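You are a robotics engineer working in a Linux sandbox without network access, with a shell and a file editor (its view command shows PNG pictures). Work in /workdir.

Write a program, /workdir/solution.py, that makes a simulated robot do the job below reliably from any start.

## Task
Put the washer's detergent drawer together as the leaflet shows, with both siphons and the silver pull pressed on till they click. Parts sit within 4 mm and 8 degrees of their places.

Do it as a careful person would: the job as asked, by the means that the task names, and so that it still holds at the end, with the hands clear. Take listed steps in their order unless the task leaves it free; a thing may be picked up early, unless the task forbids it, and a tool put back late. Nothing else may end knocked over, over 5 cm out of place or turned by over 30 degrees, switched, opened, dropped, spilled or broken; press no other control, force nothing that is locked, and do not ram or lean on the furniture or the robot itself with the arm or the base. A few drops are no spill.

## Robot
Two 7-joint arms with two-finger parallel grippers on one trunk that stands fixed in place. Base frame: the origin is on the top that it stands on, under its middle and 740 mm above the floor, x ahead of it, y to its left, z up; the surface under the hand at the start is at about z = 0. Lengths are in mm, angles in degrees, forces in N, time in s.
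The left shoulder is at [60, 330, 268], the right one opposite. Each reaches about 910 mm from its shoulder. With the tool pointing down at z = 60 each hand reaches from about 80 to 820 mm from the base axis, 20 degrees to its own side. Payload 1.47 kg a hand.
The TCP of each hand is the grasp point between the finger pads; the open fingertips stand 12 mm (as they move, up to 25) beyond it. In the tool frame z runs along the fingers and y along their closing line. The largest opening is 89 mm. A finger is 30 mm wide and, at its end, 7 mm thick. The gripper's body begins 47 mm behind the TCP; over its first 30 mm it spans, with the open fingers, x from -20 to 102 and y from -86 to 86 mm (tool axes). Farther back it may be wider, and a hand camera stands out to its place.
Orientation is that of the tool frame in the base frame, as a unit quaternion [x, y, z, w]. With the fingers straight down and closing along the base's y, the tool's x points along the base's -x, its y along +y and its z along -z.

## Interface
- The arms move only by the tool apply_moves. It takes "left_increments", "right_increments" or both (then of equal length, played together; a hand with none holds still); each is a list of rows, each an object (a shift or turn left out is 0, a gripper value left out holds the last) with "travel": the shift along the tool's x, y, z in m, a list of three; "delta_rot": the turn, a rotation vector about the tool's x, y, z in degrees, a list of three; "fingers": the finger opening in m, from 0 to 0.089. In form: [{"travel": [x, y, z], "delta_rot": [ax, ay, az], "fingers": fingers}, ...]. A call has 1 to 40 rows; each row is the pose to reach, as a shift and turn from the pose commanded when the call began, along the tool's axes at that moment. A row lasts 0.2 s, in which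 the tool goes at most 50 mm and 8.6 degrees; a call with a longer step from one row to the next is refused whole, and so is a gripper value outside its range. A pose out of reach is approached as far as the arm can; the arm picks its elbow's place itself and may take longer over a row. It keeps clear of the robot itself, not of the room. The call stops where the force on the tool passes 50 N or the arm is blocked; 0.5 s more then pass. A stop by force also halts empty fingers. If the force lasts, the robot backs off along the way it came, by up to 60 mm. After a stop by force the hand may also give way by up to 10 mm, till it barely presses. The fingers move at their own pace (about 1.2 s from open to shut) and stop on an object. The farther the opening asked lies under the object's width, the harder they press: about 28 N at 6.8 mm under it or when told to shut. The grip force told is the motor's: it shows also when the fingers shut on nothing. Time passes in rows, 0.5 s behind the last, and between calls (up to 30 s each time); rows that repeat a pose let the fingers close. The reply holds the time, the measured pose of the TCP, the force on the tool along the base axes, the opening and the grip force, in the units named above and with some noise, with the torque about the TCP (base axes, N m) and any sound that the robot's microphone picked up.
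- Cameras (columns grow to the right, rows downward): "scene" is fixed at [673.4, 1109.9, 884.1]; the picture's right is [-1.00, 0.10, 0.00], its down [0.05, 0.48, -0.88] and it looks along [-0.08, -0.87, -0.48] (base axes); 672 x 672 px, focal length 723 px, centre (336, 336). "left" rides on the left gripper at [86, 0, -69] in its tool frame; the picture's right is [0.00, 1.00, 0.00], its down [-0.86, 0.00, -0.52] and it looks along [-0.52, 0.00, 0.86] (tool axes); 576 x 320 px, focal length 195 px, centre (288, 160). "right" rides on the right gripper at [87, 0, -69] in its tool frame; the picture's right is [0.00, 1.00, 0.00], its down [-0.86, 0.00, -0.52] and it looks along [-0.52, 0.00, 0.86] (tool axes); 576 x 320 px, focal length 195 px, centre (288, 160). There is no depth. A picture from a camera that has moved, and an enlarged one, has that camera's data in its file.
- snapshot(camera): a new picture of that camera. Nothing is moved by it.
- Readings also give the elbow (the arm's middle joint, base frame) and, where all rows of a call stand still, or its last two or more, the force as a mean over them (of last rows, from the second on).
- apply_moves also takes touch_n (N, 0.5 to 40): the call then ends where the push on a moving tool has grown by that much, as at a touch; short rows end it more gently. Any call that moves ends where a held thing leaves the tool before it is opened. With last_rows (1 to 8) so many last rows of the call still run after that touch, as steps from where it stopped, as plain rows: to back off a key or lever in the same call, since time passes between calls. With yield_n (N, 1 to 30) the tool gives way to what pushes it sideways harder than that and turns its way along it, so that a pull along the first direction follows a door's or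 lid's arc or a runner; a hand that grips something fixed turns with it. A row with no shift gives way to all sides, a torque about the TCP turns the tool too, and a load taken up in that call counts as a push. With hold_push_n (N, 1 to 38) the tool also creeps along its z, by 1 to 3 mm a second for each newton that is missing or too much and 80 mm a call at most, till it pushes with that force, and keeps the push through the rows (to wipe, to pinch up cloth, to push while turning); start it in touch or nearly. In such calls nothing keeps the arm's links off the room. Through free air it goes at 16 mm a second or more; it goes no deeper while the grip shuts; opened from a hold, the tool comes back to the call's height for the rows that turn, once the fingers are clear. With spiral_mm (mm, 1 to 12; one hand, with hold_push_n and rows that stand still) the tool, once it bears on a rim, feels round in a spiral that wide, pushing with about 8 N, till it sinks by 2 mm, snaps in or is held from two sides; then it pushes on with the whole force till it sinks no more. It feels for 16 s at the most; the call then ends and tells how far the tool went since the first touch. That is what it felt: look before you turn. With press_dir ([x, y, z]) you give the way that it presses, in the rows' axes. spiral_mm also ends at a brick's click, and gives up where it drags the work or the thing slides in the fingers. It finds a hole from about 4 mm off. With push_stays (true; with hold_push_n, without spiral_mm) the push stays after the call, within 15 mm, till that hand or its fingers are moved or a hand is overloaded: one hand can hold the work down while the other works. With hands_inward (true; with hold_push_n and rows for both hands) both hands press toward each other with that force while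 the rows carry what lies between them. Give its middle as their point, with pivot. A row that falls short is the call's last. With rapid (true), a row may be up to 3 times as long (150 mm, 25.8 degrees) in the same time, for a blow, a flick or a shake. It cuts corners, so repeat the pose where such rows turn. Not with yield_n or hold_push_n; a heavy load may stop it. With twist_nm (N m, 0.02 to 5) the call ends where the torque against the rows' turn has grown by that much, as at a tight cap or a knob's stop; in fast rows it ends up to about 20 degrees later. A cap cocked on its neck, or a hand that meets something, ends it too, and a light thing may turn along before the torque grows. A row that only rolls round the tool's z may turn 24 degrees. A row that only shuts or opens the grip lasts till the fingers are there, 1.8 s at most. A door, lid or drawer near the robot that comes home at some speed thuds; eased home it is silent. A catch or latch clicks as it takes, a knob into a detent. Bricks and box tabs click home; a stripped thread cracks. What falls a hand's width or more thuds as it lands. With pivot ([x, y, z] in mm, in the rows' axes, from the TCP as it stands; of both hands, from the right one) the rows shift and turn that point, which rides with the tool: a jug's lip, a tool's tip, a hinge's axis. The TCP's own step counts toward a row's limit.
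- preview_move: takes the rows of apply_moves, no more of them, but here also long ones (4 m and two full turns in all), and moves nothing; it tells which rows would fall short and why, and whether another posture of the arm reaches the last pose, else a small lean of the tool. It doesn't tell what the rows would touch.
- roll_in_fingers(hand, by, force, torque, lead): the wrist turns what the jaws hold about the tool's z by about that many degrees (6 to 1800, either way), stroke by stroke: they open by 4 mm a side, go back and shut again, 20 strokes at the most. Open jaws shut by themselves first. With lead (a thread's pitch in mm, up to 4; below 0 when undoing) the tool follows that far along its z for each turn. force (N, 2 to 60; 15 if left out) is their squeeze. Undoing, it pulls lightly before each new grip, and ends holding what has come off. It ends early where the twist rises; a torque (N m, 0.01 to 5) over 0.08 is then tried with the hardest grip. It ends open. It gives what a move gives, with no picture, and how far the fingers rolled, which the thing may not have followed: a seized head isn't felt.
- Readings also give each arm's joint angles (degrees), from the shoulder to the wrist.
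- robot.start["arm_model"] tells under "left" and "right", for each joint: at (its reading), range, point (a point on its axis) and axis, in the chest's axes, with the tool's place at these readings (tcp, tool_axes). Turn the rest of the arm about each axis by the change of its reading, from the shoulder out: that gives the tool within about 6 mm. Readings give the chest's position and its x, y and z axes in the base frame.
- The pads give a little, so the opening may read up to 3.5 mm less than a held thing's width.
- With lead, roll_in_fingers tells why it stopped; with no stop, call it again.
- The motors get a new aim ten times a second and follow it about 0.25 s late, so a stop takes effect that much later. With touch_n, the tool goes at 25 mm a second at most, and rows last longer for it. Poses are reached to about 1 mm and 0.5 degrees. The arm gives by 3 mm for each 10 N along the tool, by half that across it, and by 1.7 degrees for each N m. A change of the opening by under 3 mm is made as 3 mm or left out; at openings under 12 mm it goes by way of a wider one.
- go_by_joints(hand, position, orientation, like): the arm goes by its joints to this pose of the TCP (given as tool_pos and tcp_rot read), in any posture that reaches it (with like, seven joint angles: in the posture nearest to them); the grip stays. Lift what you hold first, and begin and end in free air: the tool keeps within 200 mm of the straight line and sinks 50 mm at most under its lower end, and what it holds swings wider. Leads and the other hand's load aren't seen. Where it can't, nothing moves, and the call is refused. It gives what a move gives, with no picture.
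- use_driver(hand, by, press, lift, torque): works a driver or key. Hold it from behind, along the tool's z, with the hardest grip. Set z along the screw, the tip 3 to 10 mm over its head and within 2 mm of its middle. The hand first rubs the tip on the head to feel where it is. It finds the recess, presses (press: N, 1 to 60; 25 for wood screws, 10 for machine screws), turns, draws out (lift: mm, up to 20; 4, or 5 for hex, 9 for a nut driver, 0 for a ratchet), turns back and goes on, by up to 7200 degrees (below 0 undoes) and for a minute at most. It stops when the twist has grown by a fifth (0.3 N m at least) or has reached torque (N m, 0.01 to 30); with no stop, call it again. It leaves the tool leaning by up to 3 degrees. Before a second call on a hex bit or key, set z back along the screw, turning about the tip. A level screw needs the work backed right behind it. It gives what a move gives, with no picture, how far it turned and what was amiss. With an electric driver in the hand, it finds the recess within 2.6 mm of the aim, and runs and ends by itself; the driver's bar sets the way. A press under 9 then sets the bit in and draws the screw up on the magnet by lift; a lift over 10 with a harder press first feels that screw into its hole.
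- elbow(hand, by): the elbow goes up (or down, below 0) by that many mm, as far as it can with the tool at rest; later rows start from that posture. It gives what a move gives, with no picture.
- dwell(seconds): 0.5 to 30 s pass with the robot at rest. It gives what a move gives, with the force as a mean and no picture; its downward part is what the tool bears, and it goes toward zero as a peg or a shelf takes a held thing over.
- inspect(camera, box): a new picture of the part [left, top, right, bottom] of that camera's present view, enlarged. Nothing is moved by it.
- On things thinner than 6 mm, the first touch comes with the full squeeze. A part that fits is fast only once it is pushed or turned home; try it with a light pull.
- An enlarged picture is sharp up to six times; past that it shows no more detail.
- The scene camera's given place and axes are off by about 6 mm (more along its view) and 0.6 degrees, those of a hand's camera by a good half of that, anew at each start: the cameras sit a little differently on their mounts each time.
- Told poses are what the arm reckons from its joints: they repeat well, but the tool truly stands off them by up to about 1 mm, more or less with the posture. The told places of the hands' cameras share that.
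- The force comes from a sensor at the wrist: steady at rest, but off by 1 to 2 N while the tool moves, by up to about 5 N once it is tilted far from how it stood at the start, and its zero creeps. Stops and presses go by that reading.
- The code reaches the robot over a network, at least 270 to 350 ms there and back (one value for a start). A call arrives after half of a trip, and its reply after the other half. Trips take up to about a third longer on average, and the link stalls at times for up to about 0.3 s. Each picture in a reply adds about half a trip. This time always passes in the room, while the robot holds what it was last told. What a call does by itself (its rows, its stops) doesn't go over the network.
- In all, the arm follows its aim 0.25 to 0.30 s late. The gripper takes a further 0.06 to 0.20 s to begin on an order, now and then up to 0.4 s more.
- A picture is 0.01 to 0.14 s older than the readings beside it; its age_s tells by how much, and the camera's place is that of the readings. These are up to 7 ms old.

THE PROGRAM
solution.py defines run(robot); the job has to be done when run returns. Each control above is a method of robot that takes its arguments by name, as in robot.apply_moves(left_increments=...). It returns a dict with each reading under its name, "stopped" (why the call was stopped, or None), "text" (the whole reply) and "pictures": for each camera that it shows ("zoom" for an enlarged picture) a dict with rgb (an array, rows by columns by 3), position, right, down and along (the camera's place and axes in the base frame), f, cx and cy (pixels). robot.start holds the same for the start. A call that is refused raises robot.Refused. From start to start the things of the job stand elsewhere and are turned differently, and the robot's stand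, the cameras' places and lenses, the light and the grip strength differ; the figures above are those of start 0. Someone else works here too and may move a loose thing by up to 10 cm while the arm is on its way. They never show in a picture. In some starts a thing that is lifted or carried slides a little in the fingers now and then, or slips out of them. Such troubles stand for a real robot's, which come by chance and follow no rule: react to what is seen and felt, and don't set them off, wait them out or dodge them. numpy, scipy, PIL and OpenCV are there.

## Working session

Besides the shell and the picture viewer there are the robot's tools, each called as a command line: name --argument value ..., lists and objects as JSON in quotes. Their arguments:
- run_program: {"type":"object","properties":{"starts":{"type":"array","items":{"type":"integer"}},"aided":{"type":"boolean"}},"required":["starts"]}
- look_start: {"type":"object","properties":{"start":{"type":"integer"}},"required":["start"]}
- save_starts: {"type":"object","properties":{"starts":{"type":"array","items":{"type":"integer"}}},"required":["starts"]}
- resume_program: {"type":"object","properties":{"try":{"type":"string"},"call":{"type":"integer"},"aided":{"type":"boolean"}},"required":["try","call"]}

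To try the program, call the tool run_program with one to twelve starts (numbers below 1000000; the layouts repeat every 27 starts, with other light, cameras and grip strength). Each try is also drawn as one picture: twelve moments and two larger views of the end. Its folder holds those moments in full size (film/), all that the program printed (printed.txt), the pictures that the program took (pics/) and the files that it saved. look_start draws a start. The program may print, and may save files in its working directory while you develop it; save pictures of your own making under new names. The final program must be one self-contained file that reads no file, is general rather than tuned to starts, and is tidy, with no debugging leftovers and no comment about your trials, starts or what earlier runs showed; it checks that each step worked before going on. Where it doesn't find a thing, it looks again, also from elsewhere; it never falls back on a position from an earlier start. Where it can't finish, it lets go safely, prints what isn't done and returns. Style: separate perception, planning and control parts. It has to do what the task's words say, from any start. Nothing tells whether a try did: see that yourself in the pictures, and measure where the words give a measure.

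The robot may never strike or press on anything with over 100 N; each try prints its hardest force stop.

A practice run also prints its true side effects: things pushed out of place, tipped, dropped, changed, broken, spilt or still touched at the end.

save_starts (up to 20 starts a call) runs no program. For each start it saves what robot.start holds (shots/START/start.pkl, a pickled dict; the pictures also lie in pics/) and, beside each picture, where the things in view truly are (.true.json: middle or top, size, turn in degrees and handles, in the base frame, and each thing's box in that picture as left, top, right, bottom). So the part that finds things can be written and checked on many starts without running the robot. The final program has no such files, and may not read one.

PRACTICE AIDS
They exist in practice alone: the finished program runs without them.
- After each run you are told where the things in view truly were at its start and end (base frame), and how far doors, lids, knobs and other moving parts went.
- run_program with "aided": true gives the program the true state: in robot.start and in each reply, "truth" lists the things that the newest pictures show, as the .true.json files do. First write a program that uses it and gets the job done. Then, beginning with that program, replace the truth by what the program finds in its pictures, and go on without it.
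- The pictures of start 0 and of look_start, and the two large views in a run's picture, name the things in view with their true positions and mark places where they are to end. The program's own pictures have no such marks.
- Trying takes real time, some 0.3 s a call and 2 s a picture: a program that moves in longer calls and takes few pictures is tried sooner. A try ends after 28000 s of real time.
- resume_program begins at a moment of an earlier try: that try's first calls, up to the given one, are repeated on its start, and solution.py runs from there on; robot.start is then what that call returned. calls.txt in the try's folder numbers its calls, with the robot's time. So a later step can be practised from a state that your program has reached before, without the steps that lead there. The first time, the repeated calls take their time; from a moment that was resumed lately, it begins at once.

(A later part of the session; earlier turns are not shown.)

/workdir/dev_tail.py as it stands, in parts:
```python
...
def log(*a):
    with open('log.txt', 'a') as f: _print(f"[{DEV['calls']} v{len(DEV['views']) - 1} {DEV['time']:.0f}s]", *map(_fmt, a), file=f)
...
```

```bash
cd /workdir && cat off.py v1.py show.sh odd.sh ed.py t26.py; ls runs; df -h . | tail -1
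```

```text
import pickle,sys,os,time,glob
import numpy as np
np.set_printoptions(precision=2,suppress=True,linewidth=220)
for f in 'geom parts vision scene kin room grasp hand look job'.split():
    if os.path.exists(f'src/{f}.py'): exec(compile(open(f'src/{f}.py').read(),f'src/{f}.py','exec'))
class FakeRobot:
    def __init__(s,n): s.start=pickle.load(open(f'shots/{n}/start.pkl','rb'))
from PIL import Image, ImageDraw
from mont import mont
class FH:
    def __init__(s,n): s.name=n; s.mount=np.eye(4); s.white=np.float32([0.02,-0.07]); s.part=None
def load(run):
    log,truth=pickle.load(open(f'runs/{run}/log.pkl','rb')); H={n:FH(n) for n in ('left','right')}; V=[]
    for z in log:
        h=H[z['hand']]; h.tool,h.width=z['tool'],z['width']; z['rgb']=cv2.imdecode(z['png'],1)
        v=View(z,h); v.tag=z['tag']; v.truth=z.get('truth'); V.append(v)
    return H,V,truth
TN={'shell':'detergent drawer shell','leaflet':'detergent drawer leaflet','front panel':'drawer front panel','silver pull':'silver drawer pull'}
def tn(t): return TN.get(t.name,t.name)
def overlay(v,items,scale=1,mask=True):
    im=v.rgb.copy()
    if mask: im[~v.clear]=im[~v.clear]//2+np.uint8([0,0,100])
    im=cv2.resize(im,None,fx=scale,fy=scale,interpolation=cv2.INTER_CUBIC)
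    for shape,T in items:
        if T is None: continue
        P,t,o,outl,idx=shape.visible_edges(apply(inverse(T),v.camera[:3,3]))
        for u,ol in zip((v.project(apply(T,P))+.5)*scale-.5,outl):
            if abs(u).max()<5000: cv2.circle(im,tuple(int(x) for x in np.round(u*16)),12,(255,0,0) if ol else (0,255,255),-1,cv2.LINE_AA,4)
    return Image.fromarray(im)

def err(t,at,T):
    c=apply(at,t.shape.middle); tr=T[tn(t)]
    tilt=np.degrees(np.arccos(np.clip(at[2,2],-1,1)))
    dy=(yaw_of(at)-tr['yaw']+180/t.twins)%(360/t.twins)-180/t.twins
    return f"d={np.linalg.norm(c-tr['centre']):5.1f} dz={c[2]-tr['centre'][2]:4.1f} tilt {tilt:4.0f}/{tr['tilt']:3.0f} dyaw {dy:5.1f}"
def whiten(H,V,shell):
    for h in H.values():
        h.white=np.median(np.vstack([v.chroma()[v.silhouette(shell.shape.solids,shell.pose,0)&v.clear] for v in V if v.hand is h and v.tag.startswith('shell')]),axis=0)

def log(*a): print(*a)
def truth(*a): return ''
def load2(run):
    """views of a dev run, each with its own frozen hand"""
    L,T=pickle.load(open(f'runs/{run}/log.pkl','rb')); V=[]
    for z in L:
        h=FH(z['hand']); h.tool,h.width,h.mount,h.white=z['tool'],z['width'],z['mount'],z['white']; z['rgb']=cv2.imdecode(z['png'],1)
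        if z['rgb'] is None or z['rgb'].ndim<3: V.append(None); continue
        v=View(z,h); v.truth=z['truth']; v.poses=z['poses']; v.call=z['call']; V.append(v)
    return V
def scene_at(v):
    sc=Scene()
    for t in (sc.leaflet,*sc.boards,sc.shell,*sc.parts): t.pose=v.poses.get(t.name)
    return sc
def show(V,ids,cols=3,size=500,out='pics/m.png',only=None):
    ims=[]
    for i in ids:
        sc=scene_at(V[i]); ims.append(overlay(V[i],[(t.shape,t.pose) for t in sc.known() if only is None or any(o in t.name for o in only)],mask=False))
    mont(ims,out,cols,size,ids)
exec(open('off.py').read())
V=load2(sys.argv[1]); ids=[int(a) for a in sys.argv[2].split(',')]
if len(sys.argv)>3 and sys.argv[3]=='raw': mont([Image.fromarray(V[i].rgb) for i in ids],'pics/m.png',min(3,len(ids)) if len(ids)!=4 else 2,576,ids)
else: show(V,ids,min(3,len(ids)) if len(ids)!=4 else 2,576,only=sys.argv[3].split(',') if len(sys.argv)>3 else None)
#!/bin/bash
# show.sh run [grep -v pattern] [width]
grep -vE "${2:-recheck}" runs/$1/log.txt | cut -c1-${3:-230}
#!/bin/bash
for r in runs/$1*; do echo "== $r"; grep -E "${2:-PRINT|SPIRAL|MOVED|STOPPED|SHIFT|NEAR|off posture|CHECK .* False|FINAL .* False|plan .* to \[|SOUND.*[^p]$}" $r/log.txt | cut -c1-${3:-170}; done
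def sub(f,a,b,n=1):
    p=f if '.' in f else f'src/{f}.py'
    s=open(p).read(); assert s.count(a)==n,(f,a,s.count(a)); open(p,'w').write(s.replace(a,b))
def between(f,start,end,new):
    p=f if '.' in f else f'src/{f}.py'
    s=open(p).read(); i=s.index(start); j=s.index(end,i) if end else len(s); open(p,'w').write(s[:i]+new+s[j:])
"""plans for random fallen poses: t26.py run part-index n where(table|shell)"""
exec(open('off.py').read())
exec(open('dev_tail.py').read().split('def describe')[1].split('class Spy')[0].join(['def describe','']))
def setup(run,idx):
    f=sorted(glob.glob(f'runs/{run}/state_*.pkl'),key=lambda s:int(s.split('_')[-1][:-4])); st=pickle.load(open(f[min(idx,len(f)-1)],'rb'))
    class R: start=st['start']
    for n,p in R.start['pictures'].items(): p['rgb']=np.zeros((320,576,3),np.uint8)
    sc=Scene(); A=Arms(R,sc)
    for t in (sc.leaflet,*sc.boards,sc.shell,*sc.parts): t.pose,t.fitted=st['things'][t.name]
    for p in sc.parts[:idx]: p.pose=p.base.pose@pose(p.seat); p.fitted=True
    for h in A.hands: h.mount,h.white,h.home,h.tool,h.joints,h.width=st['hands'][h.name]; h.joints=h.home; h.tool=h.arm.forward(h.home)[0]
    return sc,A
if __name__=='__main__':
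  rng=np.random.default_rng(int(sys.argv[4]) if len(sys.argv)>4 else 0); where=sys.argv[3]
  for idx in map(int,sys.argv[1].split(',')):
    for k in range(int(sys.argv[2])):
        run=rng.choice(['017_start0','017_start13','017_start2','017_start25','017_start20']); sc,A=setup(run,idx); p=sc.parts[idx]
        ter=Terrain(sc.known(p)); rest=p.rests[1+k%(len(p.rests)-1)] if not p.ribbed else p.rests[1]
        for _ in range(20000):
            s=rng.random(); c=p.middle*s+(1-s)*apply(sc.shell.pose,p.seat)+np.r_[rng.normal(0,45,2),0]; rot=turn(Z,rng.random()*360)@rest
            body=(p.shape.skin-p.shape.middle)@rot.T; h=ter.height(c+body); inside=(np.abs(apply(inverse(sc.shell.pose),c)[:2])<(85,115)).all()
            if h.max()-h.min()<0.6 and h.max()<10 and inside==(where=='shell'): break
        else: continue
        c[2]=h.max()-body[:,2].min(); p.pose=pose(c-rot@p.shape.middle,rot); t0=time.time()
        tr=plan_step(A.reaches(A.nearest(c),p),p,sc.boards)
        print(run[9:],p.name,f'tilt {angle(rot[:,2],Z):.0f}',c.round(),f'{time.time()-t0:.0f}s',tr and describe(tr)+f' skims {tr.grip.skims} goal tilt {angle(tr.leaving.goal.pose[:3,2],Z):.0f}',flush=True)
002_start1
004_start1
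005_start1
006_start1
007_start1
008_start1
009_start1
009_start2
010_start1
011_start1
012_start1
012_start20
013_start0
013_start17
013_start2
013_start20
014_start1
014_start3
015_start1
016_start1
016_start3
017_start0
017_start13
017_start17
017_start2
017_start20
017_start25
017_start6
017_start9
018_start13
018_start17
018_start19
018_start20
018_start24
018_start6
018_start8
018_start9
019_start10
019_start11
019_start24
019_start4
019_start5
019_start7
/dev/vda        252G  6.0G   76G   8% /
```

```bash
cd /workdir && grep -nE "DROP|LOST|CHECKPOINT" runs/019_start4/log.txt | cut -c1-140; ./show.sh 019_start4 "recheck|settled|press|SOUND" 190 | awk -F'[][ ]' '$2>=200 && $2<=400' | cut -c1-190 | head -90
```

```text
24:[63 v26 169s] CHECKPOINT pink siphon real 406s
50:[90 v35 223s] DROP pink siphon over [ 60.03 56.2 153.97]
82:[124 v48 277s] CHECKPOINT blue siphon real 581s
108:[157 v60 354s] DROP blue siphon swing [327.02 -96.05 121.53]
148:[205 v74 439s] CHECKPOINT release catch real 840s
170:[239 v86 503s] DROP release catch swing [ 26.16 13.81 132.15]
302:[396 v172 884s] PRINT LOST release catch [543.00 161.00 112.00]
303:[396 v172 884s] CHECKPOINT orange flap real 1654s
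324:[419 v181 939s] DROP orange flap over [ 59.48 -24.56 135.55]
339:[437 v191 960s] CHECKPOINT teal flap real 1768s
360:[463 v200 1008s] DROP teal flap over [-48.57 1.71 134.82]
376:[484 v210 1043s] CHECKPOINT dark sieve real 1902s
393:[508 v217 1086s] DROP dark sieve swing [-216.22 23.7 135.38]
493:[593 v263 1224s] PRINT LOST dark sieve [553.00 -73.00 10.00]
494:[593 v263 1224s] CHECKPOINT slotted cover real 2184s
513:[625 v275 1278s] DROP slotted cover swing [164.84 -30.74 121.95]
542:[659 v288 1328s] CHECKPOINT gel cup real 2342s
559:[681 v295 1365s] DROP gel cup swing [134.89 -8.67 145.08]
587:[719 v308 1434s] CHECKPOINT front panel real 2421s
605:[749 v317 1489s] DROP front panel near [ 0.51 -121.29 78.2 ]
616:[768 v327 1514s] CHECKPOINT silver pull real 2488s
631:[794 v334 1575s] DROP silver pull swing [-156.44 -55.24 126.43]
699:[872 v380 1697s] PRINT LOST silver pull [542.00 -13.00 19.00]
[204 v73 439s] follow shell 0.80 [ 0.95 0.38 -0.13 0. 0.01 0.04] |T d=[-0.5 1.1 -1.2] tilt 0/0 dyaw 0.3
[205 v74 439s] glance blue siphon 0.86 [ 0.23 0.06 -0.1 0.29 -0.32 0. ] |T d=[ 0.4 0.6 -1.2] tilt 0/0 dyaw -0.7
[205 v74 439s] CHECK blue siphon True [0.45 -0.10 0.44]
[205 v74 439s] CHECKPOINT release catch real 840s
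[214 v77 462s] find release catch 38 0.77 [2.50 2.50 2.49 2.49] |T d=[-0.7 0.7 -1.2] tilt 0/0 dyaw 0.0
[216 v79 462s] MOVED shell 0.29 765.00 |T d=[-0.5 1.1 -1.2] tilt 0/0 dyaw 0.3
[222 v82 473s] find shell 130 0.78 [2.58 2.58 1.44 1.33] |T d=[-1. 0.4 -1.1] tilt 0/0 dyaw 0.3
[224 v84 473s] MOVED gel cup 0.26 46.50 |T d=[-0.6 0.7 -0.3] tilt 0/0 dyaw 0.2
[224 v84 473s] find gel cup 130 0.28 [0.99 0.96 0.94 0.94] |T d=[-2.8 -3.8 -3.9] tilt 9/0 dyaw 1.6
[224 v84 473s] plan left to seat cost 2.7 grip 0.0 w16 pick tilt 0 camup False open 32 c1.3 | place tilt 0 open 32 drop 0 c1.4
[228 v85 484s] glance release catch 0.83 [ 0.47 0.1 -0.19 -0.29 -0.35 -0.1 ] |T d=[-0.4 1. -1.4] tilt 0/0 dyaw -0.1
[231 v85 490s] down [ 0.33 -0.14 -0.08 -0.01 0.35 -0.06]
[232 v85 492s] shut 16.00 [-0.2 -0.1 -0.2]
[234 v86 494s] held 0.85 16.00 [-0.53 -0.26 0.09 -0.63 0.18 0.12] |T d=[-0.9 1.2 -1. ] tilt 0/0 dyaw -0.1
[239 v86 503s] DROP release catch swing [ 26.16 13.81 132.15]
[239 v86 503s] PRINT The release catch: dev drop.
[247 v89 513s] find release catch 38 -0.14 [0.53 0.49 0.49 0.47] |T d=[ -8. -13.2 -76.1] tilt 4/1 dyaw 4.6
[252 v92 520s] find release catch 170 0.62 [2.04 2.04 2.04 2.03] |T d=[ 16.6 -81.9 -84.6] tilt 179/1 dyaw -5.6
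[259 v95 531s] find release catch 38 0.82 [2.53 2.53 2.53 2.53] |T d=[ 16.8 -81.7 -84.8] tilt 179/1 dyaw -3.7
[261 v97 531s] MOVED insert board 0.30 123.00 |T d=[-0.7 0.7 -0.9] tilt 0/0 dyaw -0.1
[268 v100 545s] find insert board 130 0.75 [2.32 2.25 2.06 1.41] |T d=[-1.3 0. -1.3] tilt 0/0 dyaw 0.1
[270 v102 545s] MOVED orange flap 0.10 79.50 |T d=[-0.5 1. -1.8] tilt 1/0 dyaw 0.3
[270 v102 545s] find orange flap 130 0.04 [0.54 0.53 0.52 0.46] |T d=[-0.9 1. -2.4] tilt 3/0 dyaw -17.1
[270 v102 545s] MOVED slotted cover 0.29 212.00 |T d=[-0.6 0.7 -0.9] tilt 0/0 dyaw -0.2
[270 v102 545s] find slotted cover 130 0.51 [1.29 1.28 1.28 1.27] |T d=[ -23.6 -122.7 41.2] tilt 22/0 dyaw 47.9
[270 v102 545s] PRINT The release catch: it can't be taken hold of.
[277 v105 583s] find release catch 38 0.83 [2.55 2.55 2.55 2.54] |T d=[ 16.7 -81.7 -84.8] tilt 180/1 dyaw -3.5
[279 v107 583s] MOVED insert board 0.30 117.00 |T d=[-1.3 0. -1.3] tilt 0/0 dyaw 0.1
[286 v110 596s] find insert board 130 0.75 [2.32 2.21 2.03 1.40] |T d=[-1.5 0.2 -1.5] tilt 0/0 dyaw 0.1
[288 v112 596s] MOVED orange flap 0.10 79.50 |T d=[-0.5 1. -1.8] tilt 1/0 dyaw 0.3
[288 v112 596s] find orange flap 130 0.05 [0.61 0.56 0.51 0.48] |T d=[-0.7 1. 0.2] tilt 3/0 dyaw -17.8
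[288 v112 596s] MOVED slotted cover 0.28 211.00 |T d=[-0.6 0.7 -0.9] tilt 0/0 dyaw -0.2
[288 v112 596s] find slotted cover 130 0.49 [1.29 1.29 1.28 1.26] |T d=[ -21.5 -116.4 38.5] tilt 23/0 dyaw 49.4
[288 v112 596s] PRINT The release catch: it can't be taken hold of.
[295 v115 636s] find release catch 38 0.83 [2.55 2.54 2.54 2.54] |T d=[ 16.8 -81.6 -84.9] tilt 179/1 dyaw -3.3
[297 v117 636s] MOVED insert board 0.29 117.00 |T d=[-1.5 0.2 -1.5] tilt 0/0 dyaw 0.1
[304 v120 650s] find insert board 130 0.76 [2.35 2.19 2.01 1.35] |T d=[-1.2 0.2 -1.7] tilt 0/0 dyaw 0.1
[306 v122 650s] MOVED orange flap 0.10 81.50 |T d=[-0.5 1. -1.8] tilt 1/0 dyaw 0.3
[306 v122 650s] find orange flap 130 0.08 [0.48 0.47 0.46 0.46] |T d=[-94.8 26.7 -8.6] tilt 87/0 dyaw -1.2
[306 v122 650s] MOVED slotted cover 0.29 212.00 |T d=[-0.6 0.7 -0.9] tilt 0/0 dyaw -0.2
[306 v122 650s] find slotted cover 130 0.52 [1.32 1.32 1.31 1.30] |T d=[ -22.9 -125.2 42.4] tilt 23/0 dyaw -59.1
[306 v122 650s] PRINT The release catch: it can't be taken hold of.
[313 v125 683s] find release catch 38 0.81 [2.60 2.60 2.60 2.60] |T d=[ 16.6 -81.6 -85.3] tilt 179/1 dyaw -3.5
[315 v127 683s] MOVED insert board 0.23 91.00 |T d=[-1.2 0.2 -1.7] tilt 0/0 dyaw 0.1
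[322 v130 697s] find insert board 130 0.75 [2.34 2.20 2.02 1.38] |T d=[-1.3 0.1 -1.7] tilt 0/0 dyaw 0.1
[324 v132 697s] MOVED slotted cover 0.24 161.50 |T d=[-0.6 0.7 -0.9] tilt 0/0 dyaw -0.2
[324 v132 697s] find slotted cover 130 0.51 [1.30 1.26 1.25 1.24] |T d=[ -20.2 -111. 36. ] tilt 22/0 dyaw 48.7
[324 v132 697s] MOVED gel cup 0.26 48.00 |T d=[-0.6 0.7 -0.3] tilt 0/0 dyaw 0.2
[324 v132 697s] find gel cup 130 0.64 [1.39 1.38 1.38 1.37] |T d=[ -4.4 -38.3 9.4] tilt 79/0 dyaw -9.6
[324 v132 697s] PRINT The release catch: it can't be taken hold of.
[331 v135 728s] find release catch 38 0.83 [2.64 2.64 2.64 2.64] |T d=[ 16.6 -81.7 -85. ] tilt 179/1 dyaw -3.7
[333 v137 728s] MOVED insert board 0.21 99.50 |T d=[-1.3 0.1 -1.7] tilt 0/0 dyaw 0.1
[340 v140 742s] find insert board 130 0.74 [2.28 2.17 1.97 1.37] |T d=[-1.5 0.1 -1.6] tilt 0/0 dyaw 0.1
[342 v142 742s] MOVED orange flap 0.27 79.50 |T d=[-0.5 1. -1.8] tilt 1/0 dyaw 0.3
[342 v142 742s] find orange flap 130 0.22 [0.69 0.67 0.64 0.64] |T d=[-64.1 20.5 -5. ] tilt 84/0 dyaw 35.6
[342 v142 742s] MOVED slotted cover 0.24 162.00 |T d=[-0.6 0.7 -0.9] tilt 0/0 dyaw -0.2
[342 v142 742s] find slotted cover 130 0.38 [1.17 1.11 1.08 1.06] |T d=[ -19. -104.5 33.8] tilt 22/0 dyaw -61.7
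[342 v142 742s] PRINT The release catch: it can't be taken hold of.
[349 v145 772s] find release catch 38 0.81 [2.60 2.59 2.59 2.59] |T d=[ 16.6 -81.5 -85. ] tilt 180/1 dyaw -2.9
[351 v147 772s] MOVED insert board 0.27 97.50 |T d=[-1.5 0.1 -1.6] tilt 0/0 dyaw 0.1
[358 v150 787s] find insert board 130 0.74 [2.30 2.17 1.94 1.39] |T d=[-1.2 0.1 -1.7] tilt 0/0 dyaw 0.1
[360 v152 787s] MOVED orange flap 0.33 79.50 |T d=[-0.5 1. -1.8] tilt 1/0 dyaw 0.3
[360 v152 787s] find orange flap 130 0.24 [0.73 0.72 0.71 0.71] |T d=[-65.6 22.3 -5.5] tilt 84/0 dyaw 40.4
[360 v152 787s] MOVED slotted cover 0.22 162.50 |T d=[-0.6 0.7 -0.9] tilt 0/0 dyaw -0.2
[360 v152 787s] find slotted cover 130 0.54 [1.27 1.24 1.23 1.18] |T d=[ -31.5 -114.4 37. ] tilt 25/0 dyaw 71.0
[360 v152 787s] PRINT The release catch: it can't be taken hold of.
[367 v155 819s] find release catch 38 0.82 [2.63 2.61 2.61 2.61] |T d=[ 16.8 -81.7 -84.8] tilt 179/1 dyaw -3.8
[369 v157 819s] MOVED insert board 0.23 101.00 |T d=[-1.2 0.1 -1.7] tilt 0/0 dyaw 0.1
[376 v160 834s] find insert board 130 0.72 [2.25 2.12 1.91 1.35] |T d=[-1.3 0.2 -1.6] tilt 0/0 dyaw 0.1
[378 v162 834s] MOVED orange flap 0.27 79.50 |T d=[-0.5 1. -1.8] tilt 1/0 dyaw 0.3
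[378 v162 834s] find orange flap 130 0.23 [0.71 0.71 0.70 0.69] |T d=[-65.6 19.8 -5.7] tilt 82/0 dyaw 2.6
[378 v162 834s] MOVED slotted cover 0.23 162.50 |T d=[-0.6 0.7 -0.9] tilt 0/0 dyaw -0.2
[378 v162 834s] find slotted cover 130 0.49 [1.28 1.28 1.28 1.23] |T d=[-12.6 -74.8 20.6] tilt 24/0 dyaw -54.4
[378 v162 834s] PRINT The release catch: it can't be taken hold of.
[385 v165 869s] find release catch 38 0.83 [2.54 2.54 2.54 2.54] |T d=[ 16.8 -81.6 -85. ] tilt 180/1 dyaw -3.8
[387 v167 869s] MOVED insert board 0.25 115.50 |T d=[-1.3 0.2 -1.6] tilt 0/0 dyaw 0.1
[394 v170 884s] find insert board 130 0.75 [2.30 2.16 1.99 1.38] |T d=[-1.2 0.2 -1.7] tilt 0/0 dyaw 0.1
[396 v172 884s] MOVED orange flap 0.11 81.50 |T d=[-0.5 1. -1.8] tilt 1/0 dyaw 0.3
[396 v172 884s] find orange flap 130 0.08 [0.66 0.61 0.60 0.58] |T d=[-1.2 1. -2.7] tilt 3/0 dyaw -16.7
[396 v172 884s] MOVED slotted cover 0.28 211.00 |T d=[-0.6 0.7 -0.9] tilt 0/0 dyaw -0.2
[396 v172 884s] find slotted cover 130 0.44 [1.33 1.33 1.32 1.31] |T d=[ -3.9 -39.8 9.5] tilt 10/0 dyaw 48.4
[396 v172 884s] PRINT The release catch: it can't be taken hold of.
[396 v172 884s] PRINT LOST release catch [543.00 161.00 112.00]
[396 v172 884s] CHECKPOINT orange flap real 1654s
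```

```bash
cd /workdir && cat > seg.sh <<'EOF'
#!/bin/bash
# seg.sh run from to name [n]
awk -F'[][ ]' -v a=$2 -v b=$3 '$2>=a && $2<=b' runs/$1/log.txt | grep -E "$4|plan|STOPPED|SHIFT|down|shut|held|skim|lead|\] in |touch|SOUND" | grep -vE "recheck|MOVED" | sed -E 's/ \[[0-9. -]+\] \|T/ |T/; s/ +/ /g' | cut -c1-${6:-150} | head -${5:-30}
EOF
chmod +x seg.sh; ./seg.sh 019_start4 500 593 "dark sieve" 26; echo; ./seg.sh 019_start4 790 872 "silver pull" 14
```

```text
[500 v216 1074s] down [-0.2 -0.5 -0.02 0.09 0.06 -0.3 ]
[501 v216 1076s] shut 4.00 [0.7 0.3 0.3]
[503 v217 1078s] held 0.83 4.00 |T d=[-1.1 -0.5 -1.9] tilt 1/0 dyaw 0.3
[508 v217 1086s] DROP dark sieve swing [-216.22 23.7 135.38]
[508 v217 1086s] PRINT The dark sieve: dev drop.
[516 v220 1099s] find dark sieve 38 0.61 |T d=[-1.3 -1.9 -0.6] tilt 91/90 dyaw -0.2
[518 v222 1099s] PRINT The dark sieve: it can't be taken hold of.
[524 v225 1112s] find dark sieve 38 0.66 |T d=[ 0. -1.3 -0.8] tilt 92/90 dyaw -0.4
[526 v227 1112s] PRINT The dark sieve: it can't be taken hold of.
[533 v230 1127s] find dark sieve 38 0.66 |T d=[-1.1 -1.2 -1. ] tilt 89/90 dyaw -0.0
[535 v232 1127s] PRINT The dark sieve: it can't be taken hold of.
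[543 v235 1144s] find dark sieve 38 0.61 |T d=[-0.5 -1. -0.8] tilt 90/90 dyaw 0.0
[545 v237 1144s] PRINT The dark sieve: it can't be taken hold of.
[552 v240 1159s] find dark sieve 38 0.69 |T d=[-1.3 -1.5 -0.8] tilt 89/90 dyaw 0.1
[554 v242 1159s] PRINT The dark sieve: it can't be taken hold of.
[560 v245 1171s] find dark sieve 38 0.57 |T d=[-0.6 -1.4 -1.6] tilt 89/90 dyaw -0.0
[565 v248 1179s] find dark sieve 170 0.70 |T d=[-0.8 -0.4 -1.5] tilt 89/90 dyaw -0.3
[572 v251 1194s] find dark sieve 38 0.66 |T d=[-0.5 -1.3 -0.9] tilt 91/90 dyaw -0.3
[574 v253 1194s] PRINT The dark sieve: it can't be taken hold of.
[581 v256 1208s] find dark sieve 38 0.62 |T d=[-0.4 -1. 0.1] tilt 94/90 dyaw -0.5
[583 v258 1208s] PRINT The dark sieve: it can't be taken hold of.
[591 v261 1224s] find dark sieve 38 0.64 |T d=[-0.2 -1.1 -0.7] tilt 91/90 dyaw 0.1
[593 v263 1224s] PRINT The dark sieve: it can't be taken hold of.
[593 v263 1224s] PRINT LOST dark sieve [553.00 -73.00 10.00]

[794 v334 1575s] DROP silver pull swing [-156.44 -55.24 126.43]
[794 v334 1575s] PRINT The silver pull: dev drop.
[802 v337 1588s] find silver pull 38 0.38 |T d=[148.3 179.4 49.5] tilt 2/171 dyaw 5.0
[807 v340 1595s] find silver pull 170 0.73 |T d=[ 0.9 -0.1 1.9] tilt 63/171 dyaw 179.5
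[813 v343 1604s] find silver pull 38 0.77 |T d=[-0.3 -1. -1.4] tilt 171/171 dyaw -0.2
[815 v345 1604s] PRINT The silver pull: it can't be taken hold of.
[821 v348 1617s] find silver pull 38 0.73 |T d=[-1. -1.5 -2.7] tilt 170/171 dyaw -0.3
[823 v350 1617s] PRINT The silver pull: it can't be taken hold of.
[829 v353 1628s] find silver pull 38 0.73 |T d=[-0.6 -1.3 -0.9] tilt 171/171 dyaw -0.4
[831 v355 1628s] PRINT The silver pull: it can't be taken hold of.
[837 v358 1641s] find silver pull 38 0.63 |T d=[-0.8 -1.2 -1.5] tilt 171/171 dyaw -0.4
[839 v360 1641s] PRINT The silver pull: it can't be taken hold of.
[845 v363 1654s] find silver pull 38 0.71 |T d=[-0.3 -0.9 -2.3] tilt 171/171 dyaw -0.3
[847 v365 1654s] PRINT The silver pull: it can't be taken hold of.
```

```bash
cd /workdir && for s in 5 7 10 24; do echo == $s; grep -E "DROP|LOST" runs/019_start$s/log.txt | sed -E 's/ +/ /g' | cut -c1-90; done
```

```text
== 5
[131 v51 301s] DROP pink siphon near [59.42 54.58 82.62]
[199 v73 419s] DROP blue siphon near [10.01 78.44 81.77]
[264 v95 517s] DROP release catch over [ 9.78 26.69 131.29]
[310 v112 589s] DROP orange flap swing [-37.45 29.96 136.94]
[385 v152 718s] PRINT LOST orange flap [563.00 -8.00 6.00]
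[405 v159 753s] DROP teal flap lift [196.08 27.19 135.3 ]
[573 v223 1012s] DROP dark sieve swing [ 78.7 83.02 137.33]
[1330 v559 2491s] PRINT LOST dark sieve [673.00 -162.00 17.00]
[1352 v566 2527s] DROP slotted cover swing [-214.46 31.16 119.25]
[1415 v586 2627s] DROP gel cup swing [-81.37 -62.18 134.33]
[1490 v613 2762s] DROP front panel over [ 0.11 -118.04 141.92]
[1537 v635 2835s] DROP silver pull swing [186.34 -72.21 139.43]
== 7
[82 v30 211s] DROP pink siphon over [ 61.99 54.11 141.87]
[156 v70 358s] PRINT LOST pink siphon [494.00 31.00 16.00]
[190 v82 432s] DROP blue siphon swing [251.01 -55.67 177.59]
[262 v103 564s] DROP release catch swing [ 80.92 -45.52 130.69]
[342 v149 887s] PRINT LOST release catch [609.00 -11.00 28.00]
[367 v156 958s] DROP orange flap swing [ 87.32 -44.72 133.32]
[585 v221 1404s] PRINT LOST orange flap [547.00 263.00 10.00]
[613 v230 1448s] DROP teal flap near [-50.04 3.68 90.24]
[656 v247 1516s] DROP dark sieve swing [-184.38 -26.1 135.5 ]
[751 v275 1711s] DROP slotted cover swing [227.45 -25.77 134.02]
[1020 v359 2206s] PRINT LOST slotted cover [626.00 262.00 19.00]
[1050 v368 2256s] DROP gel cup near [-49.25 -57.81 86.94]
[1091 v385 2328s] DROP front panel swing [-100.85 -61.46 178.82]
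[1153 v407 2445s] DROP silver pull swing [ -20.79 -120.99 135.55]
[1227 v447 2564s] PRINT LOST silver pull [659.00 -23.00 11.00]
== 10
[99 v38 238s] DROP pink siphon swing [123.2 -5.09 129.28]
[178 v61 394s] DROP blue siphon over [ 10.41 78.2 136.52]
[237 v82 495s] DROP release catch over [287.84 -97.31 136.27]
[340 v120 672s] DROP orange flap swing [ 85.62 -46.69 134.31]
[515 v170 1030s] PRINT LOST orange flap [619.00 321.00 10.00]
[541 v179 1073s] DROP teal flap near [-49.86 2.38 90.27]
[586 v196 1146s] DROP dark sieve lift [-318.56 -20.03 135.18]
[688 v235 1334s] DROP slotted cover swing [142.09 -34.29 170.13]
[760 v275 1644s] PRINT LOST slotted cover [496.00 149.00 15.00]
[785 v284 1717s] DROP gel cup over [-49.13 -59.43 132.14]
[827 v301 1786s] DROP front panel swing [-166.91 20.32 142.59]
[894 v341 1888s] PRINT LOST front panel [532.00 -151.00 15.00]
[919 v348 1955s] DROP silver pull swing [-262.15 63.07 155.33]
[985 v388 2102s] PRINT LOST silver pull [521.00 -185.00 39.00]
== 24
[80 v30 198s] DROP pink siphon over [ 60.71 54.52 142.09]
[141 v50 299s] DROP blue siphon swing [ 96.02 13.66 131.85]
[211 v71 420s] DROP release catch lift [ 216.31 -113.1 132.61]
[283 v97 537s] DROP orange flap swing [ 84. -36.26 133.36]
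[360 v125 660s] DROP teal flap over [-49.56 4.51 132.69]
[399 v142 721s] DROP dark sieve lift [-305.67 -87.41 155.49]
[456 v162 816s] DROP slotted cover swing [ 60.11 -54.85 127.47]
[531 v187 932s] DROP gel cup swing [ 88.99 5.45 162.97]
[623 v217 1106s] DROP front panel over [ -1.37 -116.1 141.27]
[1120 v416 2093s] PRINT LOST silver pull [536.00 -417.00 10.00]
```

```bash
cd /workdir && echo 5a; ./seg.sh 019_start5 310 345 "orange flap" 6; echo 5b; ./seg.sh 019_start5 573 760 "dark sieve" 30; echo 7a; ./seg.sh 019_start7 82 110 "pink" 6; echo 7b;  ./seg.sh 019_start7 262 300 "catch" 6; echo 7c; ./seg.sh 019_start7 367 480 "orange" 30
```

```text
5a
[310 v112 589s] DROP orange flap swing [-37.45 29.96 136.94]
[310 v112 589s] PRINT The orange flap: dev drop.
[320 v115 604s] find orange flap 38 0.74 |T d=[ 1.6 0.7 -0.7] tilt 88/90 dyaw 0.2
[322 v117 604s] PRINT The orange flap: it can't be taken hold of.
[329 v120 620s] find orange flap 38 0.81 |T d=[1.1 1. 0.6] tilt 89/90 dyaw 0.2
[331 v122 620s] PRINT The orange flap: it can't be taken hold of.
5b
[573 v223 1012s] DROP dark sieve swing [ 78.7 83.02 137.33]
[573 v223 1012s] PRINT The dark sieve: dev drop.
[581 v226 1022s] find dark sieve 38 0.36 |T d=[ 6.2 -0.1 14.7] tilt 90/90 dyaw -85.5
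[586 v229 1029s] find dark sieve 170 0.49 |T d=[ 2.2 -123. 14.2] tilt 16/90 dyaw 4.5
[592 v232 1041s] find dark sieve 38 0.39 |T d=[ -8.3 -86.3 14.5] tilt 1/90 dyaw 5.3
[617 v242 1087s] find dark sieve 280 0.28 |T d=[ -7.4 335.6 13. ] tilt 6/90 dyaw 2.3
[623 v245 1105s] find dark sieve 38 0.47 |T d=[ -1.4 -0.7 -14.1] tilt 87/90 dyaw -89.3
[660 v261 1170s] find dark sieve 550 0.32 |T d=[-13.9 359.9 17.2] tilt 6/90 dyaw 1.3
[668 v264 1198s] find dark sieve 38 0.47 |T d=[ -0.9 361.1 12.5] tilt 28/90 dyaw 1.9
[669 v265 1198s] PRINT The dark sieve: the dark sieve isn't to be seen.
[676 v268 1210s] find dark sieve 38 0.45 |T d=[ 9.4 17. 11.3] tilt 89/90 dyaw 2.5
[681 v271 1217s] find dark sieve 170 0.40 |T d=[ 14.1 114.7 26. ] tilt 10/90 dyaw 5.5
[687 v274 1228s] find dark sieve 38 0.39 |T d=[ 46.9 110.5 20.2] tilt 9/90 dyaw 1.9
[712 v284 1274s] find dark sieve 280 0.29 |T d=[ -7.4 344.3 12.7] tilt 6/90 dyaw 2.2
[718 v287 1291s] find dark sieve 38 0.49 |T d=[ -1.3 -0.6 -14. ] tilt 88/90 dyaw -89.0
[755 v303 1354s] find dark sieve 550 0.34 |T d=[-13.3 372.3 15.8] tilt 2/90 dyaw 1.8
7a
[82 v30 211s] DROP pink siphon over [ 61.99 54.11 141.87]
[82 v30 211s] PRINT The pink siphon: dev drop.
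[90 v33 222s] find pink siphon 38 0.70 |T d=[-0.9 -0.4 0.2] tilt 86/87 dyaw 2.4
[92 v35 222s] PRINT The pink siphon: it can't be taken hold of.
[100 v38 243s] find pink siphon 38 0.74 |T d=[-1.7 -0.5 -0.3] tilt 86/87 dyaw 2.1
[102 v40 243s] PRINT The pink siphon: it can't be taken hold of.
7b
[262 v103 564s] DROP release catch swing [ 80.92 -45.52 130.69]
[262 v103 564s] PRINT The release catch: dev drop.
[271 v106 577s] find release catch 38 -0.08 |T d=[-115.3 -9.6 1.6] tilt 3/180 dyaw -9.1
[276 v109 586s] find release catch 170 0.74 |T d=[-0.6 -1.1 -0.3] tilt 179/180 dyaw 2.3
[284 v112 601s] find release catch 38 0.83 |T d=[ 1.2 -0.2 1.6] tilt 180/180 dyaw 0.7
[286 v114 601s] PRINT The release catch: it can't be taken hold of.
7c
[367 v156 958s] DROP orange flap swing [ 87.32 -44.72 133.32]
[367 v156 958s] PRINT The orange flap: dev drop.
[375 v159 969s] find orange flap 38 0.17 |T d=[ 17.5 -61.3 23.7] tilt 92/80 dyaw 47.6
[381 v162 982s] find orange flap 170 0.67 |T d=[ 0.1 -0.4 0.7] tilt 104/80 dyaw 0.0
[388 v165 1000s] find orange flap 38 0.76 |T d=[-0.8 -0.3 -1.6] tilt 100/80 dyaw 0.3
[390 v167 1000s] plan left to [533. 262. 10.] cost 44.0 grip 12.8 w42 pick tilt 6 camup True open 52 c1.8 | place tilt 15 open 58 drop 3 c3.7
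[394 v168 1020s] glance orange flap 0.58 |T d=[-0.5 -0.3 -1.9] tilt 80/80 dyaw 0.5
[395 v168 1023s] down [0.65 0.36 0.68 0.1 0.01 0.3 ]
[396 v168 1025s] shut 42.20 [-0.4 0.6 0.9]
[398 v169 1027s] held 0.82 42.20 |T d=[ 0.4 -0.7 2.2] tilt 82/80 dyaw 1.3
[402 v170 1036s] held 0.81 42.20 |T d=[-1.2 0.5 2.2] tilt 90/88 dyaw 1.2
[405 v170 1044s] set down [-0.03 -0.07 -3.92 0.17 -0.41 -0.12] [-1.2 1.4 1. ]
[415 v173 1060s] find orange flap 38 0.62 |T d=[ 0. -0.2 -1.5] tilt 90/90 dyaw 0.2
[417 v175 1060s] plan left to [534. 287. 10.] cost 37.5 grip 8.2 w54 pick tilt 16 camup False open 70 c1.3 | place tilt 15 open 70 drop 0 c2.0
[421 v176 1075s] glance orange flap 0.71 |T d=[ 0. -0.3 -0.6] tilt 90/90 dyaw -0.1
[423 v176 1079s] down [ 0.06 0.1 -0.01 -0. 0.3 0.2 ]
[425 v176 1084s] skim [-0.04 0.1 1.79 -0. 0.3 0.2 ] [-1.1 1.1 0.5]
[426 v176 1086s] shut 52.80 [-1.1 1.3 0.7]
[428 v177 1088s] held 0.81 52.80 |T d=[-0.6 -0.1 0.6] tilt 90/89 dyaw -0.6
[431 v178 1092s] held 0.86 52.80 |T d=[-0.4 -0.1 0. ] tilt 89/89 dyaw -1.1
[434 v178 1101s] set down [-0.25 -0.5 -0.71 -0.02 0.04 0.24] [-1.2 1. 1. ]
[446 v181 1121s] find orange flap 38 0.83 |T d=[-0.4 -0.7 -1. ] tilt 90/90 dyaw -0.2
[448 v183 1121s] plan left to [534. 287. 10.] cost 37.7 grip 8.0 w54 pick tilt 2 camup False open 70 c1.3 | place tilt 0 open 70 drop 0 c2.3
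[452 v184 1136s] glance orange flap 0.86 |T d=[ 0.3 -0.7 -0.1] tilt 90/90 dyaw -0.2
[454 v184 1140s] down [-0.34 -0.12 0.24 -0.04 0.01 -0.14]
[456 v184 1145s] skim [ 0.16 0.18 1.54 -0.04 0.01 -0.14] [-0.8 0.5 0.7]
[457 v184 1147s] shut 52.80 [-0.9 0.7 0.8]
[459 v185 1149s] held 0.84 52.80 |T d=[ 0.2 -0.4 -0.6] tilt 90/90 dyaw -0.9
[462 v186 1153s] held 0.83 52.80 |T d=[ 0.4 -0.6 -0.4] tilt 90/90 dyaw -0.4
[465 v186 1162s] set down [-0.15 0.59 -0.37 0.04 -0.09 0.2 ] [-1.1 0.8 1. ]
```

```bash
cd /workdir && echo 7d; ./seg.sh 019_start7 751 860 "cover" 30;  echo 7e; ./seg.sh 019_start7 1091 1153 "panel" 24; echo 7f; ./seg.sh 019_start7 1153 1190 "pull" 6; grep -E "STOPPED" runs/019_start7/log.txt | cut -c1-200
```

```text
7d
[751 v275 1711s] DROP slotted cover swing [227.45 -25.77 134.02]
[751 v275 1711s] PRINT The slotted cover: dev drop.
[759 v278 1723s] find slotted cover 38 0.76 |T d=[ 0.6 -0.9 1.2] tilt 0/0 dyaw 0.0
[761 v280 1723s] plan left to seat cost 2.8 grip 0.6 w6 pick tilt 0 camup True open 22 c1.1 | place tilt 0 open 22 drop 0 c1.1
[765 v281 1733s] glance slotted cover 0.81 |T d=[ 0.5 -0.3 0.8] tilt 0/0 dyaw -0.0
[766 v281 1736s] down [ 0.03 -0.12 0.11 0.15 0.04 0.04]
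[767 v281 1738s] shut 6.10 [-1. 0.2 0.7]
[769 v282 1740s] held 0.82 6.10 |T d=[ 0.1 -0.4 0.5] tilt 0/0 dyaw 0.3
[772 v283 1745s] held 0.84 6.10 |T d=[0.5 0. 0.5] tilt 0/0 dyaw 0.1
[779 v285 1756s] held 0.81 6.10 |T d=[0.1 0.2 0.5] tilt 15/16 dyaw -0.3
[786 v286 1771s] STOPPED apply_moves stopped in row 5 (left hand): the arm was blocked; the commanded pose is now the measured one
[786 v286 1771s] PRINT The slotted cover: the approach was stopped in row 5 (left hand): the arm was blocked; the commanded pose is now the measured o
[799 v292 1791s] held 0.77 6.10 |T d=[-0.9 0.4 0.6] tilt 20/20 dyaw -0.1
[804 v293 1806s] held 0.84 6.10 |T d=[ 0.1 -0. -0. ] tilt 1/0 dyaw -0.7
[812 v295 1821s] held 0.82 6.10 |T d=[-0.2 0.5 1.7] tilt 2/4 dyaw -0.3
[814 v296 1824s] STOPPED apply_moves stopped in row 5 (left hand): the force on the tool passed its limit at 53 N (the readings are from after the sto
[814 v296 1824s] PRINT The slotted cover: the approach was stopped in row 5 (left hand): the force on the tool passed its limit at 53 N (the readings 
[826 v302 1841s] held 0.84 6.10 |T d=[-0.2 -0.6 -0.2] tilt 29/29 dyaw -0.3
[831 v303 1858s] held 0.86 6.10 |T d=[-0.9 -0.3 -0. ] tilt 0/0 dyaw -0.7
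[838 v305 1870s] held 0.80 6.10 |T d=[-2.3 -1.1 -0.7] tilt 15/15 dyaw -0.0
[846 v307 1883s] held 0.79 6.10 |T d=[-2.8 -0.8 -1.1] tilt 14/15 dyaw -0.7
[853 v308 1897s] STOPPED apply_moves stopped in row 5 (left hand): the force on the tool passed its limit at 50 N (the readings are from after the sto
[853 v308 1897s] PRINT The slotted cover: the approach was stopped in row 5 (left hand): the force on the tool passed its limit at 50 N (the readings 
7e
[1091 v385 2328s] DROP front panel swing [-100.85 -61.46 178.82]
[1091 v385 2328s] PRINT The front panel: dev drop.
[1101 v388 2346s] find front panel 38 0.71 |T d=[ 9.3 -0.1 1.5] tilt 13/13 dyaw 179.9
[1103 v390 2346s] plan right to seat cost 6.8 grip 0.7 w14 pick tilt 5 camup False open 30 c2.0 | place tilt 7 open 20 drop 0 c3.9
[1107 v391 2362s] glance front panel 0.66 |T d=[ 9.2 -0.6 1.7] tilt 13/13 dyaw 179.9
[1108 v391 2368s] down [ 0.36 0.39 -0.04 0.04 0.16 -0.08]
[1109 v391 2370s] shut 14.10 [ 0.1 0. -0.4]
[1111 v392 2372s] held 0.65 14.10 |T d=[ 8.6 -0.5 1.2] tilt 13/13 dyaw -179.7
[1115 v393 2380s] held 0.73 14.10 |T d=[-6.2 -1.7 2.6] tilt 0/1 dyaw 179.6
[1119 v395 2387s] held 0.70 14.10 |T d=[-7.3 -1.9 1. ] tilt 1/0 dyaw 180.0
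[1122 v397 2391s] held 0.65 14.10 |T d=[-6.5 -1.8 1.6] tilt 1/1 dyaw -179.9
[1124 v398 2396s] lead 14.13 False [ 0.1 -0.1 -1.1] [ -0.26 -0.12 -14.13 0.29 0.33 -0.06]
[1125 v398 2399s] in -0.87 False [ 0.1 -0.1 -0.5] [-0.06 -0.22 0.87 0.29 0.33 -0.06]
[1129 v400 2403s] glance front panel 0.66 |T d=[-7.2 -1.6 0.8] tilt 1/0 dyaw -179.9
[1129 v400 2403s] CHECK front panel True [0.57 -1.71 0.59]
[1140 v405 2417s] plan right to seat cost 5.3 grip 0.1 w32 pick tilt 7 camup True open 42 c1.5 | place tilt 8 open 38 drop 4 c3.4
[1145 v406 2431s] down [ 0.32 -0.34 0.31 0.46 0.07 -0.09]
[1146 v406 2433s] shut 32.00 [-0.2 0.1 0. ]
[1148 v407 2435s] held 0.71 32.00 |T d=[ 0.4 -0. 2.4] tilt 1/0 dyaw 0.1
7f
[1153 v407 2445s] DROP silver pull swing [ -20.79 -120.99 135.55]
[1153 v407 2445s] PRINT The silver pull: dev drop.
[1161 v410 2457s] find silver pull 38 0.84 |T d=[ 1.2 -1.3 1.4] tilt 71/180 dyaw 179.9
[1163 v412 2457s] PRINT The silver pull: it can't be taken hold of.
[1171 v415 2473s] find silver pull 38 0.68 |T d=[ 1.1 -0.5 0.7] tilt 178/180 dyaw -0.1
[1173 v417 2473s] PRINT The silver pull: it can't be taken hold of.
[545 v208 1324s] STOPPED apply_moves stopped in row 2 (left hand): the held thing left the tool; the commanded pose is now the measured one
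[786 v286 1771s] STOPPED apply_moves stopped in row 5 (left hand): the arm was blocked; the commanded pose is now the measured one
[814 v296 1824s] STOPPED apply_moves stopped in row 5 (left hand): the force on the tool passed its limit at 53 N (the readings are from after the stop); the commanded pose is now the measured one
[853 v308 1897s] STOPPED apply_moves stopped in row 5 (left hand): the force on the tool passed its limit at 50 N (the readings are from after the stop); the commanded pose is now the measured one
[998 v352 2160s] STOPPED apply_moves stopped in row 5 (left hand): the force on the tool passed its limit at 53 N (the readings are from after the stop); the commanded pose is now the measured one
```

```bash
cd /workdir && echo 10a; ./seg.sh 019_start10 340 515 "orange" 100 | grep -E "find|plan|PRINT" | head -12; echo 10b; ./seg.sh 019_start10 688 720 "cover" 6;  echo 10c; ./seg.sh 019_start10 827 860 "panel" 6; echo 10d; ./seg.sh 019_start10 919 950 "pull" 6; echo 24a; ./seg.sh 019_start24 531 600 "cup" 30;
```

```text
10a
[340 v120 672s] PRINT The orange flap: dev drop.
[349 v123 685s] find orange flap 38 0.74 |T d=[ 0.6 -0.9 1.8] tilt 98/82 dyaw -0.6
[351 v125 685s] plan left to [549. 320. 10.] cost 40.7 grip 10.0 w42 pick tilt 8 camup True open 58 c1.9 | place tilt 0 open 58 drop 0 c2.6
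[358 v126 709s] PRINT The orange flap: the fingers missed it.
[366 v129 724s] find orange flap 38 0.79 |T d=[-0.7 -0.4 -0.6] tilt 90/90 dyaw -0.2
[368 v131 724s] plan left to [548. 320. 10.] cost 38.8 grip 8.1 w42 pick tilt 1 camup True open 58 c1.7 | place tilt 0 open 58 drop 0 c2.2
[377 v132 748s] PRINT The orange flap: the fingers missed it.
[387 v135 768s] find orange flap 38 0.80 |T d=[-0.4 -0.6 0.6] tilt 89/90 dyaw -0.5
[389 v137 768s] plan left to [549. 320. 10.] cost 39.6 grip 8.2 w42 pick tilt 2 camup False open 58 c1.2 | place tilt 0 open 58 drop 0 c2.4
[399 v138 796s] PRINT The orange flap: the fingers missed it.
[410 v141 818s] find orange flap 38 0.79 |T d=[-0.8 -0.7 0.6] tilt 89/90 dyaw 0.2
[412 v143 818s] plan left to [549. 320. 10.] cost 39.1 grip 8.1 w42 pick tilt 2 camup False open 58 c1.2 | place tilt 0 open 58 drop 0 c2.7
10b
[688 v235 1334s] DROP slotted cover swing [142.09 -34.29 170.13]
[688 v235 1334s] PRINT The slotted cover: dev drop.
[696 v238 1346s] find slotted cover 38 0.74 |T d=[-0.1 -0.2 1.1] tilt 152/151 dyaw -0.5
[698 v240 1346s] PRINT The slotted cover: it can't be taken hold of.
[707 v243 1391s] find slotted cover 38 0.87 |T d=[-0.7 -0.5 -0. ] tilt 151/151 dyaw -0.5
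[709 v245 1391s] PRINT The slotted cover: it can't be taken hold of.
10c
[827 v301 1786s] DROP front panel swing [-166.91 20.32 142.59]
[827 v301 1786s] PRINT The front panel: dev drop.
[836 v304 1802s] find front panel 38 0.75 |T d=[ 0.3 -0.3 0.7] tilt 87/90 dyaw 0.0
[838 v306 1802s] PRINT The front panel: it can't be taken hold of.
[844 v309 1815s] find front panel 38 0.79 |T d=[ 0.2 0.3 -0.3] tilt 89/90 dyaw -0.1
[846 v311 1815s] PRINT The front panel: it can't be taken hold of.
10d
[919 v348 1955s] DROP silver pull swing [-262.15 63.07 155.33]
[919 v348 1955s] PRINT The silver pull: dev drop.
[927 v351 1967s] find silver pull 38 0.69 |T d=[-0.1 0.2 -1.7] tilt 177/177 dyaw 0.8
[929 v353 1967s] PRINT The silver pull: it can't be taken hold of.
[935 v356 1982s] find silver pull 38 0.75 |T d=[-0.3 -0.4 -1.4] tilt 176/177 dyaw 0.6
[937 v358 1982s] PRINT The silver pull: it can't be taken hold of.
24a
[531 v187 932s] DROP gel cup swing [ 88.99 5.45 162.97]
[531 v187 932s] PRINT The gel cup: dev drop.
[539 v190 943s] find gel cup 38 0.78 |T d=[-0.2 -0.6 1.1] tilt 102/80 dyaw -0.7
[541 v192 943s] plan left to [530. 213. 33.] cost 25.8 grip 1.7 w61 pick tilt 4 camup False open 77 c1.6 | place tilt 8 open 77 drop 0 c2.4
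[545 v193 956s] glance gel cup 0.69 |T d=[ 0.6 -0.6 0.6] tilt 102/80 dyaw -0.9
[547 v193 962s] down [-0.12 0.2 0.18 0.15 0.07 0.35]
[548 v193 964s] shut 61.10 [-0.1 0.2 0.1]
[550 v194 966s] held 0.62 61.10 |T d=[ 0.6 -0.6 0.7] tilt 102/79 dyaw -1.2
[553 v195 970s] held 0.59 61.10 |T d=[ 0.1 -0. 0.2] tilt 91/91 dyaw -0.5
[556 v195 979s] set down [-0.23 0.13 -0.35 -0.12 0.45 -0.03] [0.1 0.5 0.5]
[566 v198 995s] find gel cup 38 0.70 |T d=[ 0.4 -0.2 0.7] tilt 89/90 dyaw -0.5
[568 v200 995s] plan left to seat cost 12.1 grip 4.0 w61 pick tilt 59 camup True open 77 c2.8 | place tilt 30 open 77 drop 12 c3.5
[574 v201 1013s] glance gel cup 0.75 |T d=[-0.3 -1.2 0.2] tilt 90/90 dyaw -0.4
[575 v201 1018s] down [ 0.52 -0.7 0.37 0.02 -0.3 0.1 ]
[576 v201 1020s] shut 61.50 [-0.8 0.5 0.2]
[578 v202 1022s] held 0.66 61.50 |T d=[-0.9 -2.2 0.1] tilt 90/90 dyaw 0.3
[583 v203 1034s] held 0.69 61.50 |T d=[ 0.7 -0.5 0.9] tilt 0/180 dyaw -0.6
[588 v205 1041s] held 0.67 61.10 |T d=[ 0.2 -1.4 0.3] tilt 0/180 dyaw -0.4
[593 v206 1052s] lead 30.35 False [-0.2 1. -0.4] [ -0.41 -0.32 -30.35 0.12 0.16 0.08]
[594 v206 1056s] in 10.75 False [-0.1 0.7 -0.3] [ -0.01 0.38 -10.75 0.12 0.16 0.08]
[598 v208 1060s] glance gel cup 0.62 |T d=[-1.9 -0.9 0.5] tilt 1/180 dyaw -1.7
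[598 v208 1060s] CHECK gel cup True [0.38 -0.40 0.66]
```

```bash
cd /workdir && grep -E "left the tool|no longer in" runs/01[5-9]*/log.txt | grep PRINT | sed -E 's/runs.//; s/.log.txt//; s/ +/ /g' | cut -c1-130; echo; ./seg.sh 019_start10 351 400 "orange" 100 | grep -E "down|skim|shut|glance"; python v1.py 019_start10 129,131,132,137 orange
```

```text
017_start13:[143 v54 323s] PRINT The blue siphon: the lift was stopped in row 2 (left hand): the held thing left the tool; the com
017_start13:[307 v110 606s] PRINT The teal flap: it is no longer in the fingers.
017_start13:[308 v110 608s] PRINT The teal flap: the lift was stopped in row 1 (right hand): the held thing left the tool; the com
017_start13:[469 v177 850s] PRINT The slotted cover: the lift was stopped in row 2 (left hand): the held thing left the tool; the 
017_start13:[572 v217 1014s] PRINT The front panel: the approach was stopped in row 5 (right hand): the held thing left the tool; 
017_start20:[348 v132 705s] PRINT The dark sieve: the lift was stopped in row 6 (left hand): the held thing left the tool; the com
017_start9:[331 v120 620s] PRINT The teal flap: the swing was stopped (right hand): the held thing left the tool; the commanded po
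018_start9:[249 v82 478s] PRINT The orange flap: the swing was stopped (left hand): the held thing left the tool; the commanded po

[355 v126 701s] glance orange flap 0.76 |T d=[ 0.4 -1.3 1.8] tilt 82/82 dyaw -0.7
[356 v126 704s] down [-0.32 -0.25 -0.09 0.3 -0.03 -0.41]
[357 v126 706s] shut 0.00 [-0.3 -0.7 0.7]
[372 v132 738s] glance orange flap 0.65 |T d=[-0.9 -0.4 -0.5] tilt 90/90 dyaw -0.3
[373 v132 740s] down [-0.19 -0.84 -0.11 0. -0.2 -0.15]
[375 v132 744s] skim [ 0.11 -0.74 0.09 0. -0.2 -0.15] [-0.5 -0.7 -0.1]
[376 v132 746s] shut 0.00 [ 0.3 -0.3 3.5]
[393 v138 783s] glance orange flap 0.82 |T d=[-0.8 0.1 1.3] tilt 89/90 dyaw -0.5
[395 v138 787s] down [-0.44 0.37 -0.5 0.41 0.09 -0.09]
[397 v138 791s] skim [ 0.06 0.17 1.5 0.32 0.16 -0.09] [-0.5 -0.5 0. ]
[398 v138 794s] shut 0.00 [ 0.6 -0.4 3.5]
```

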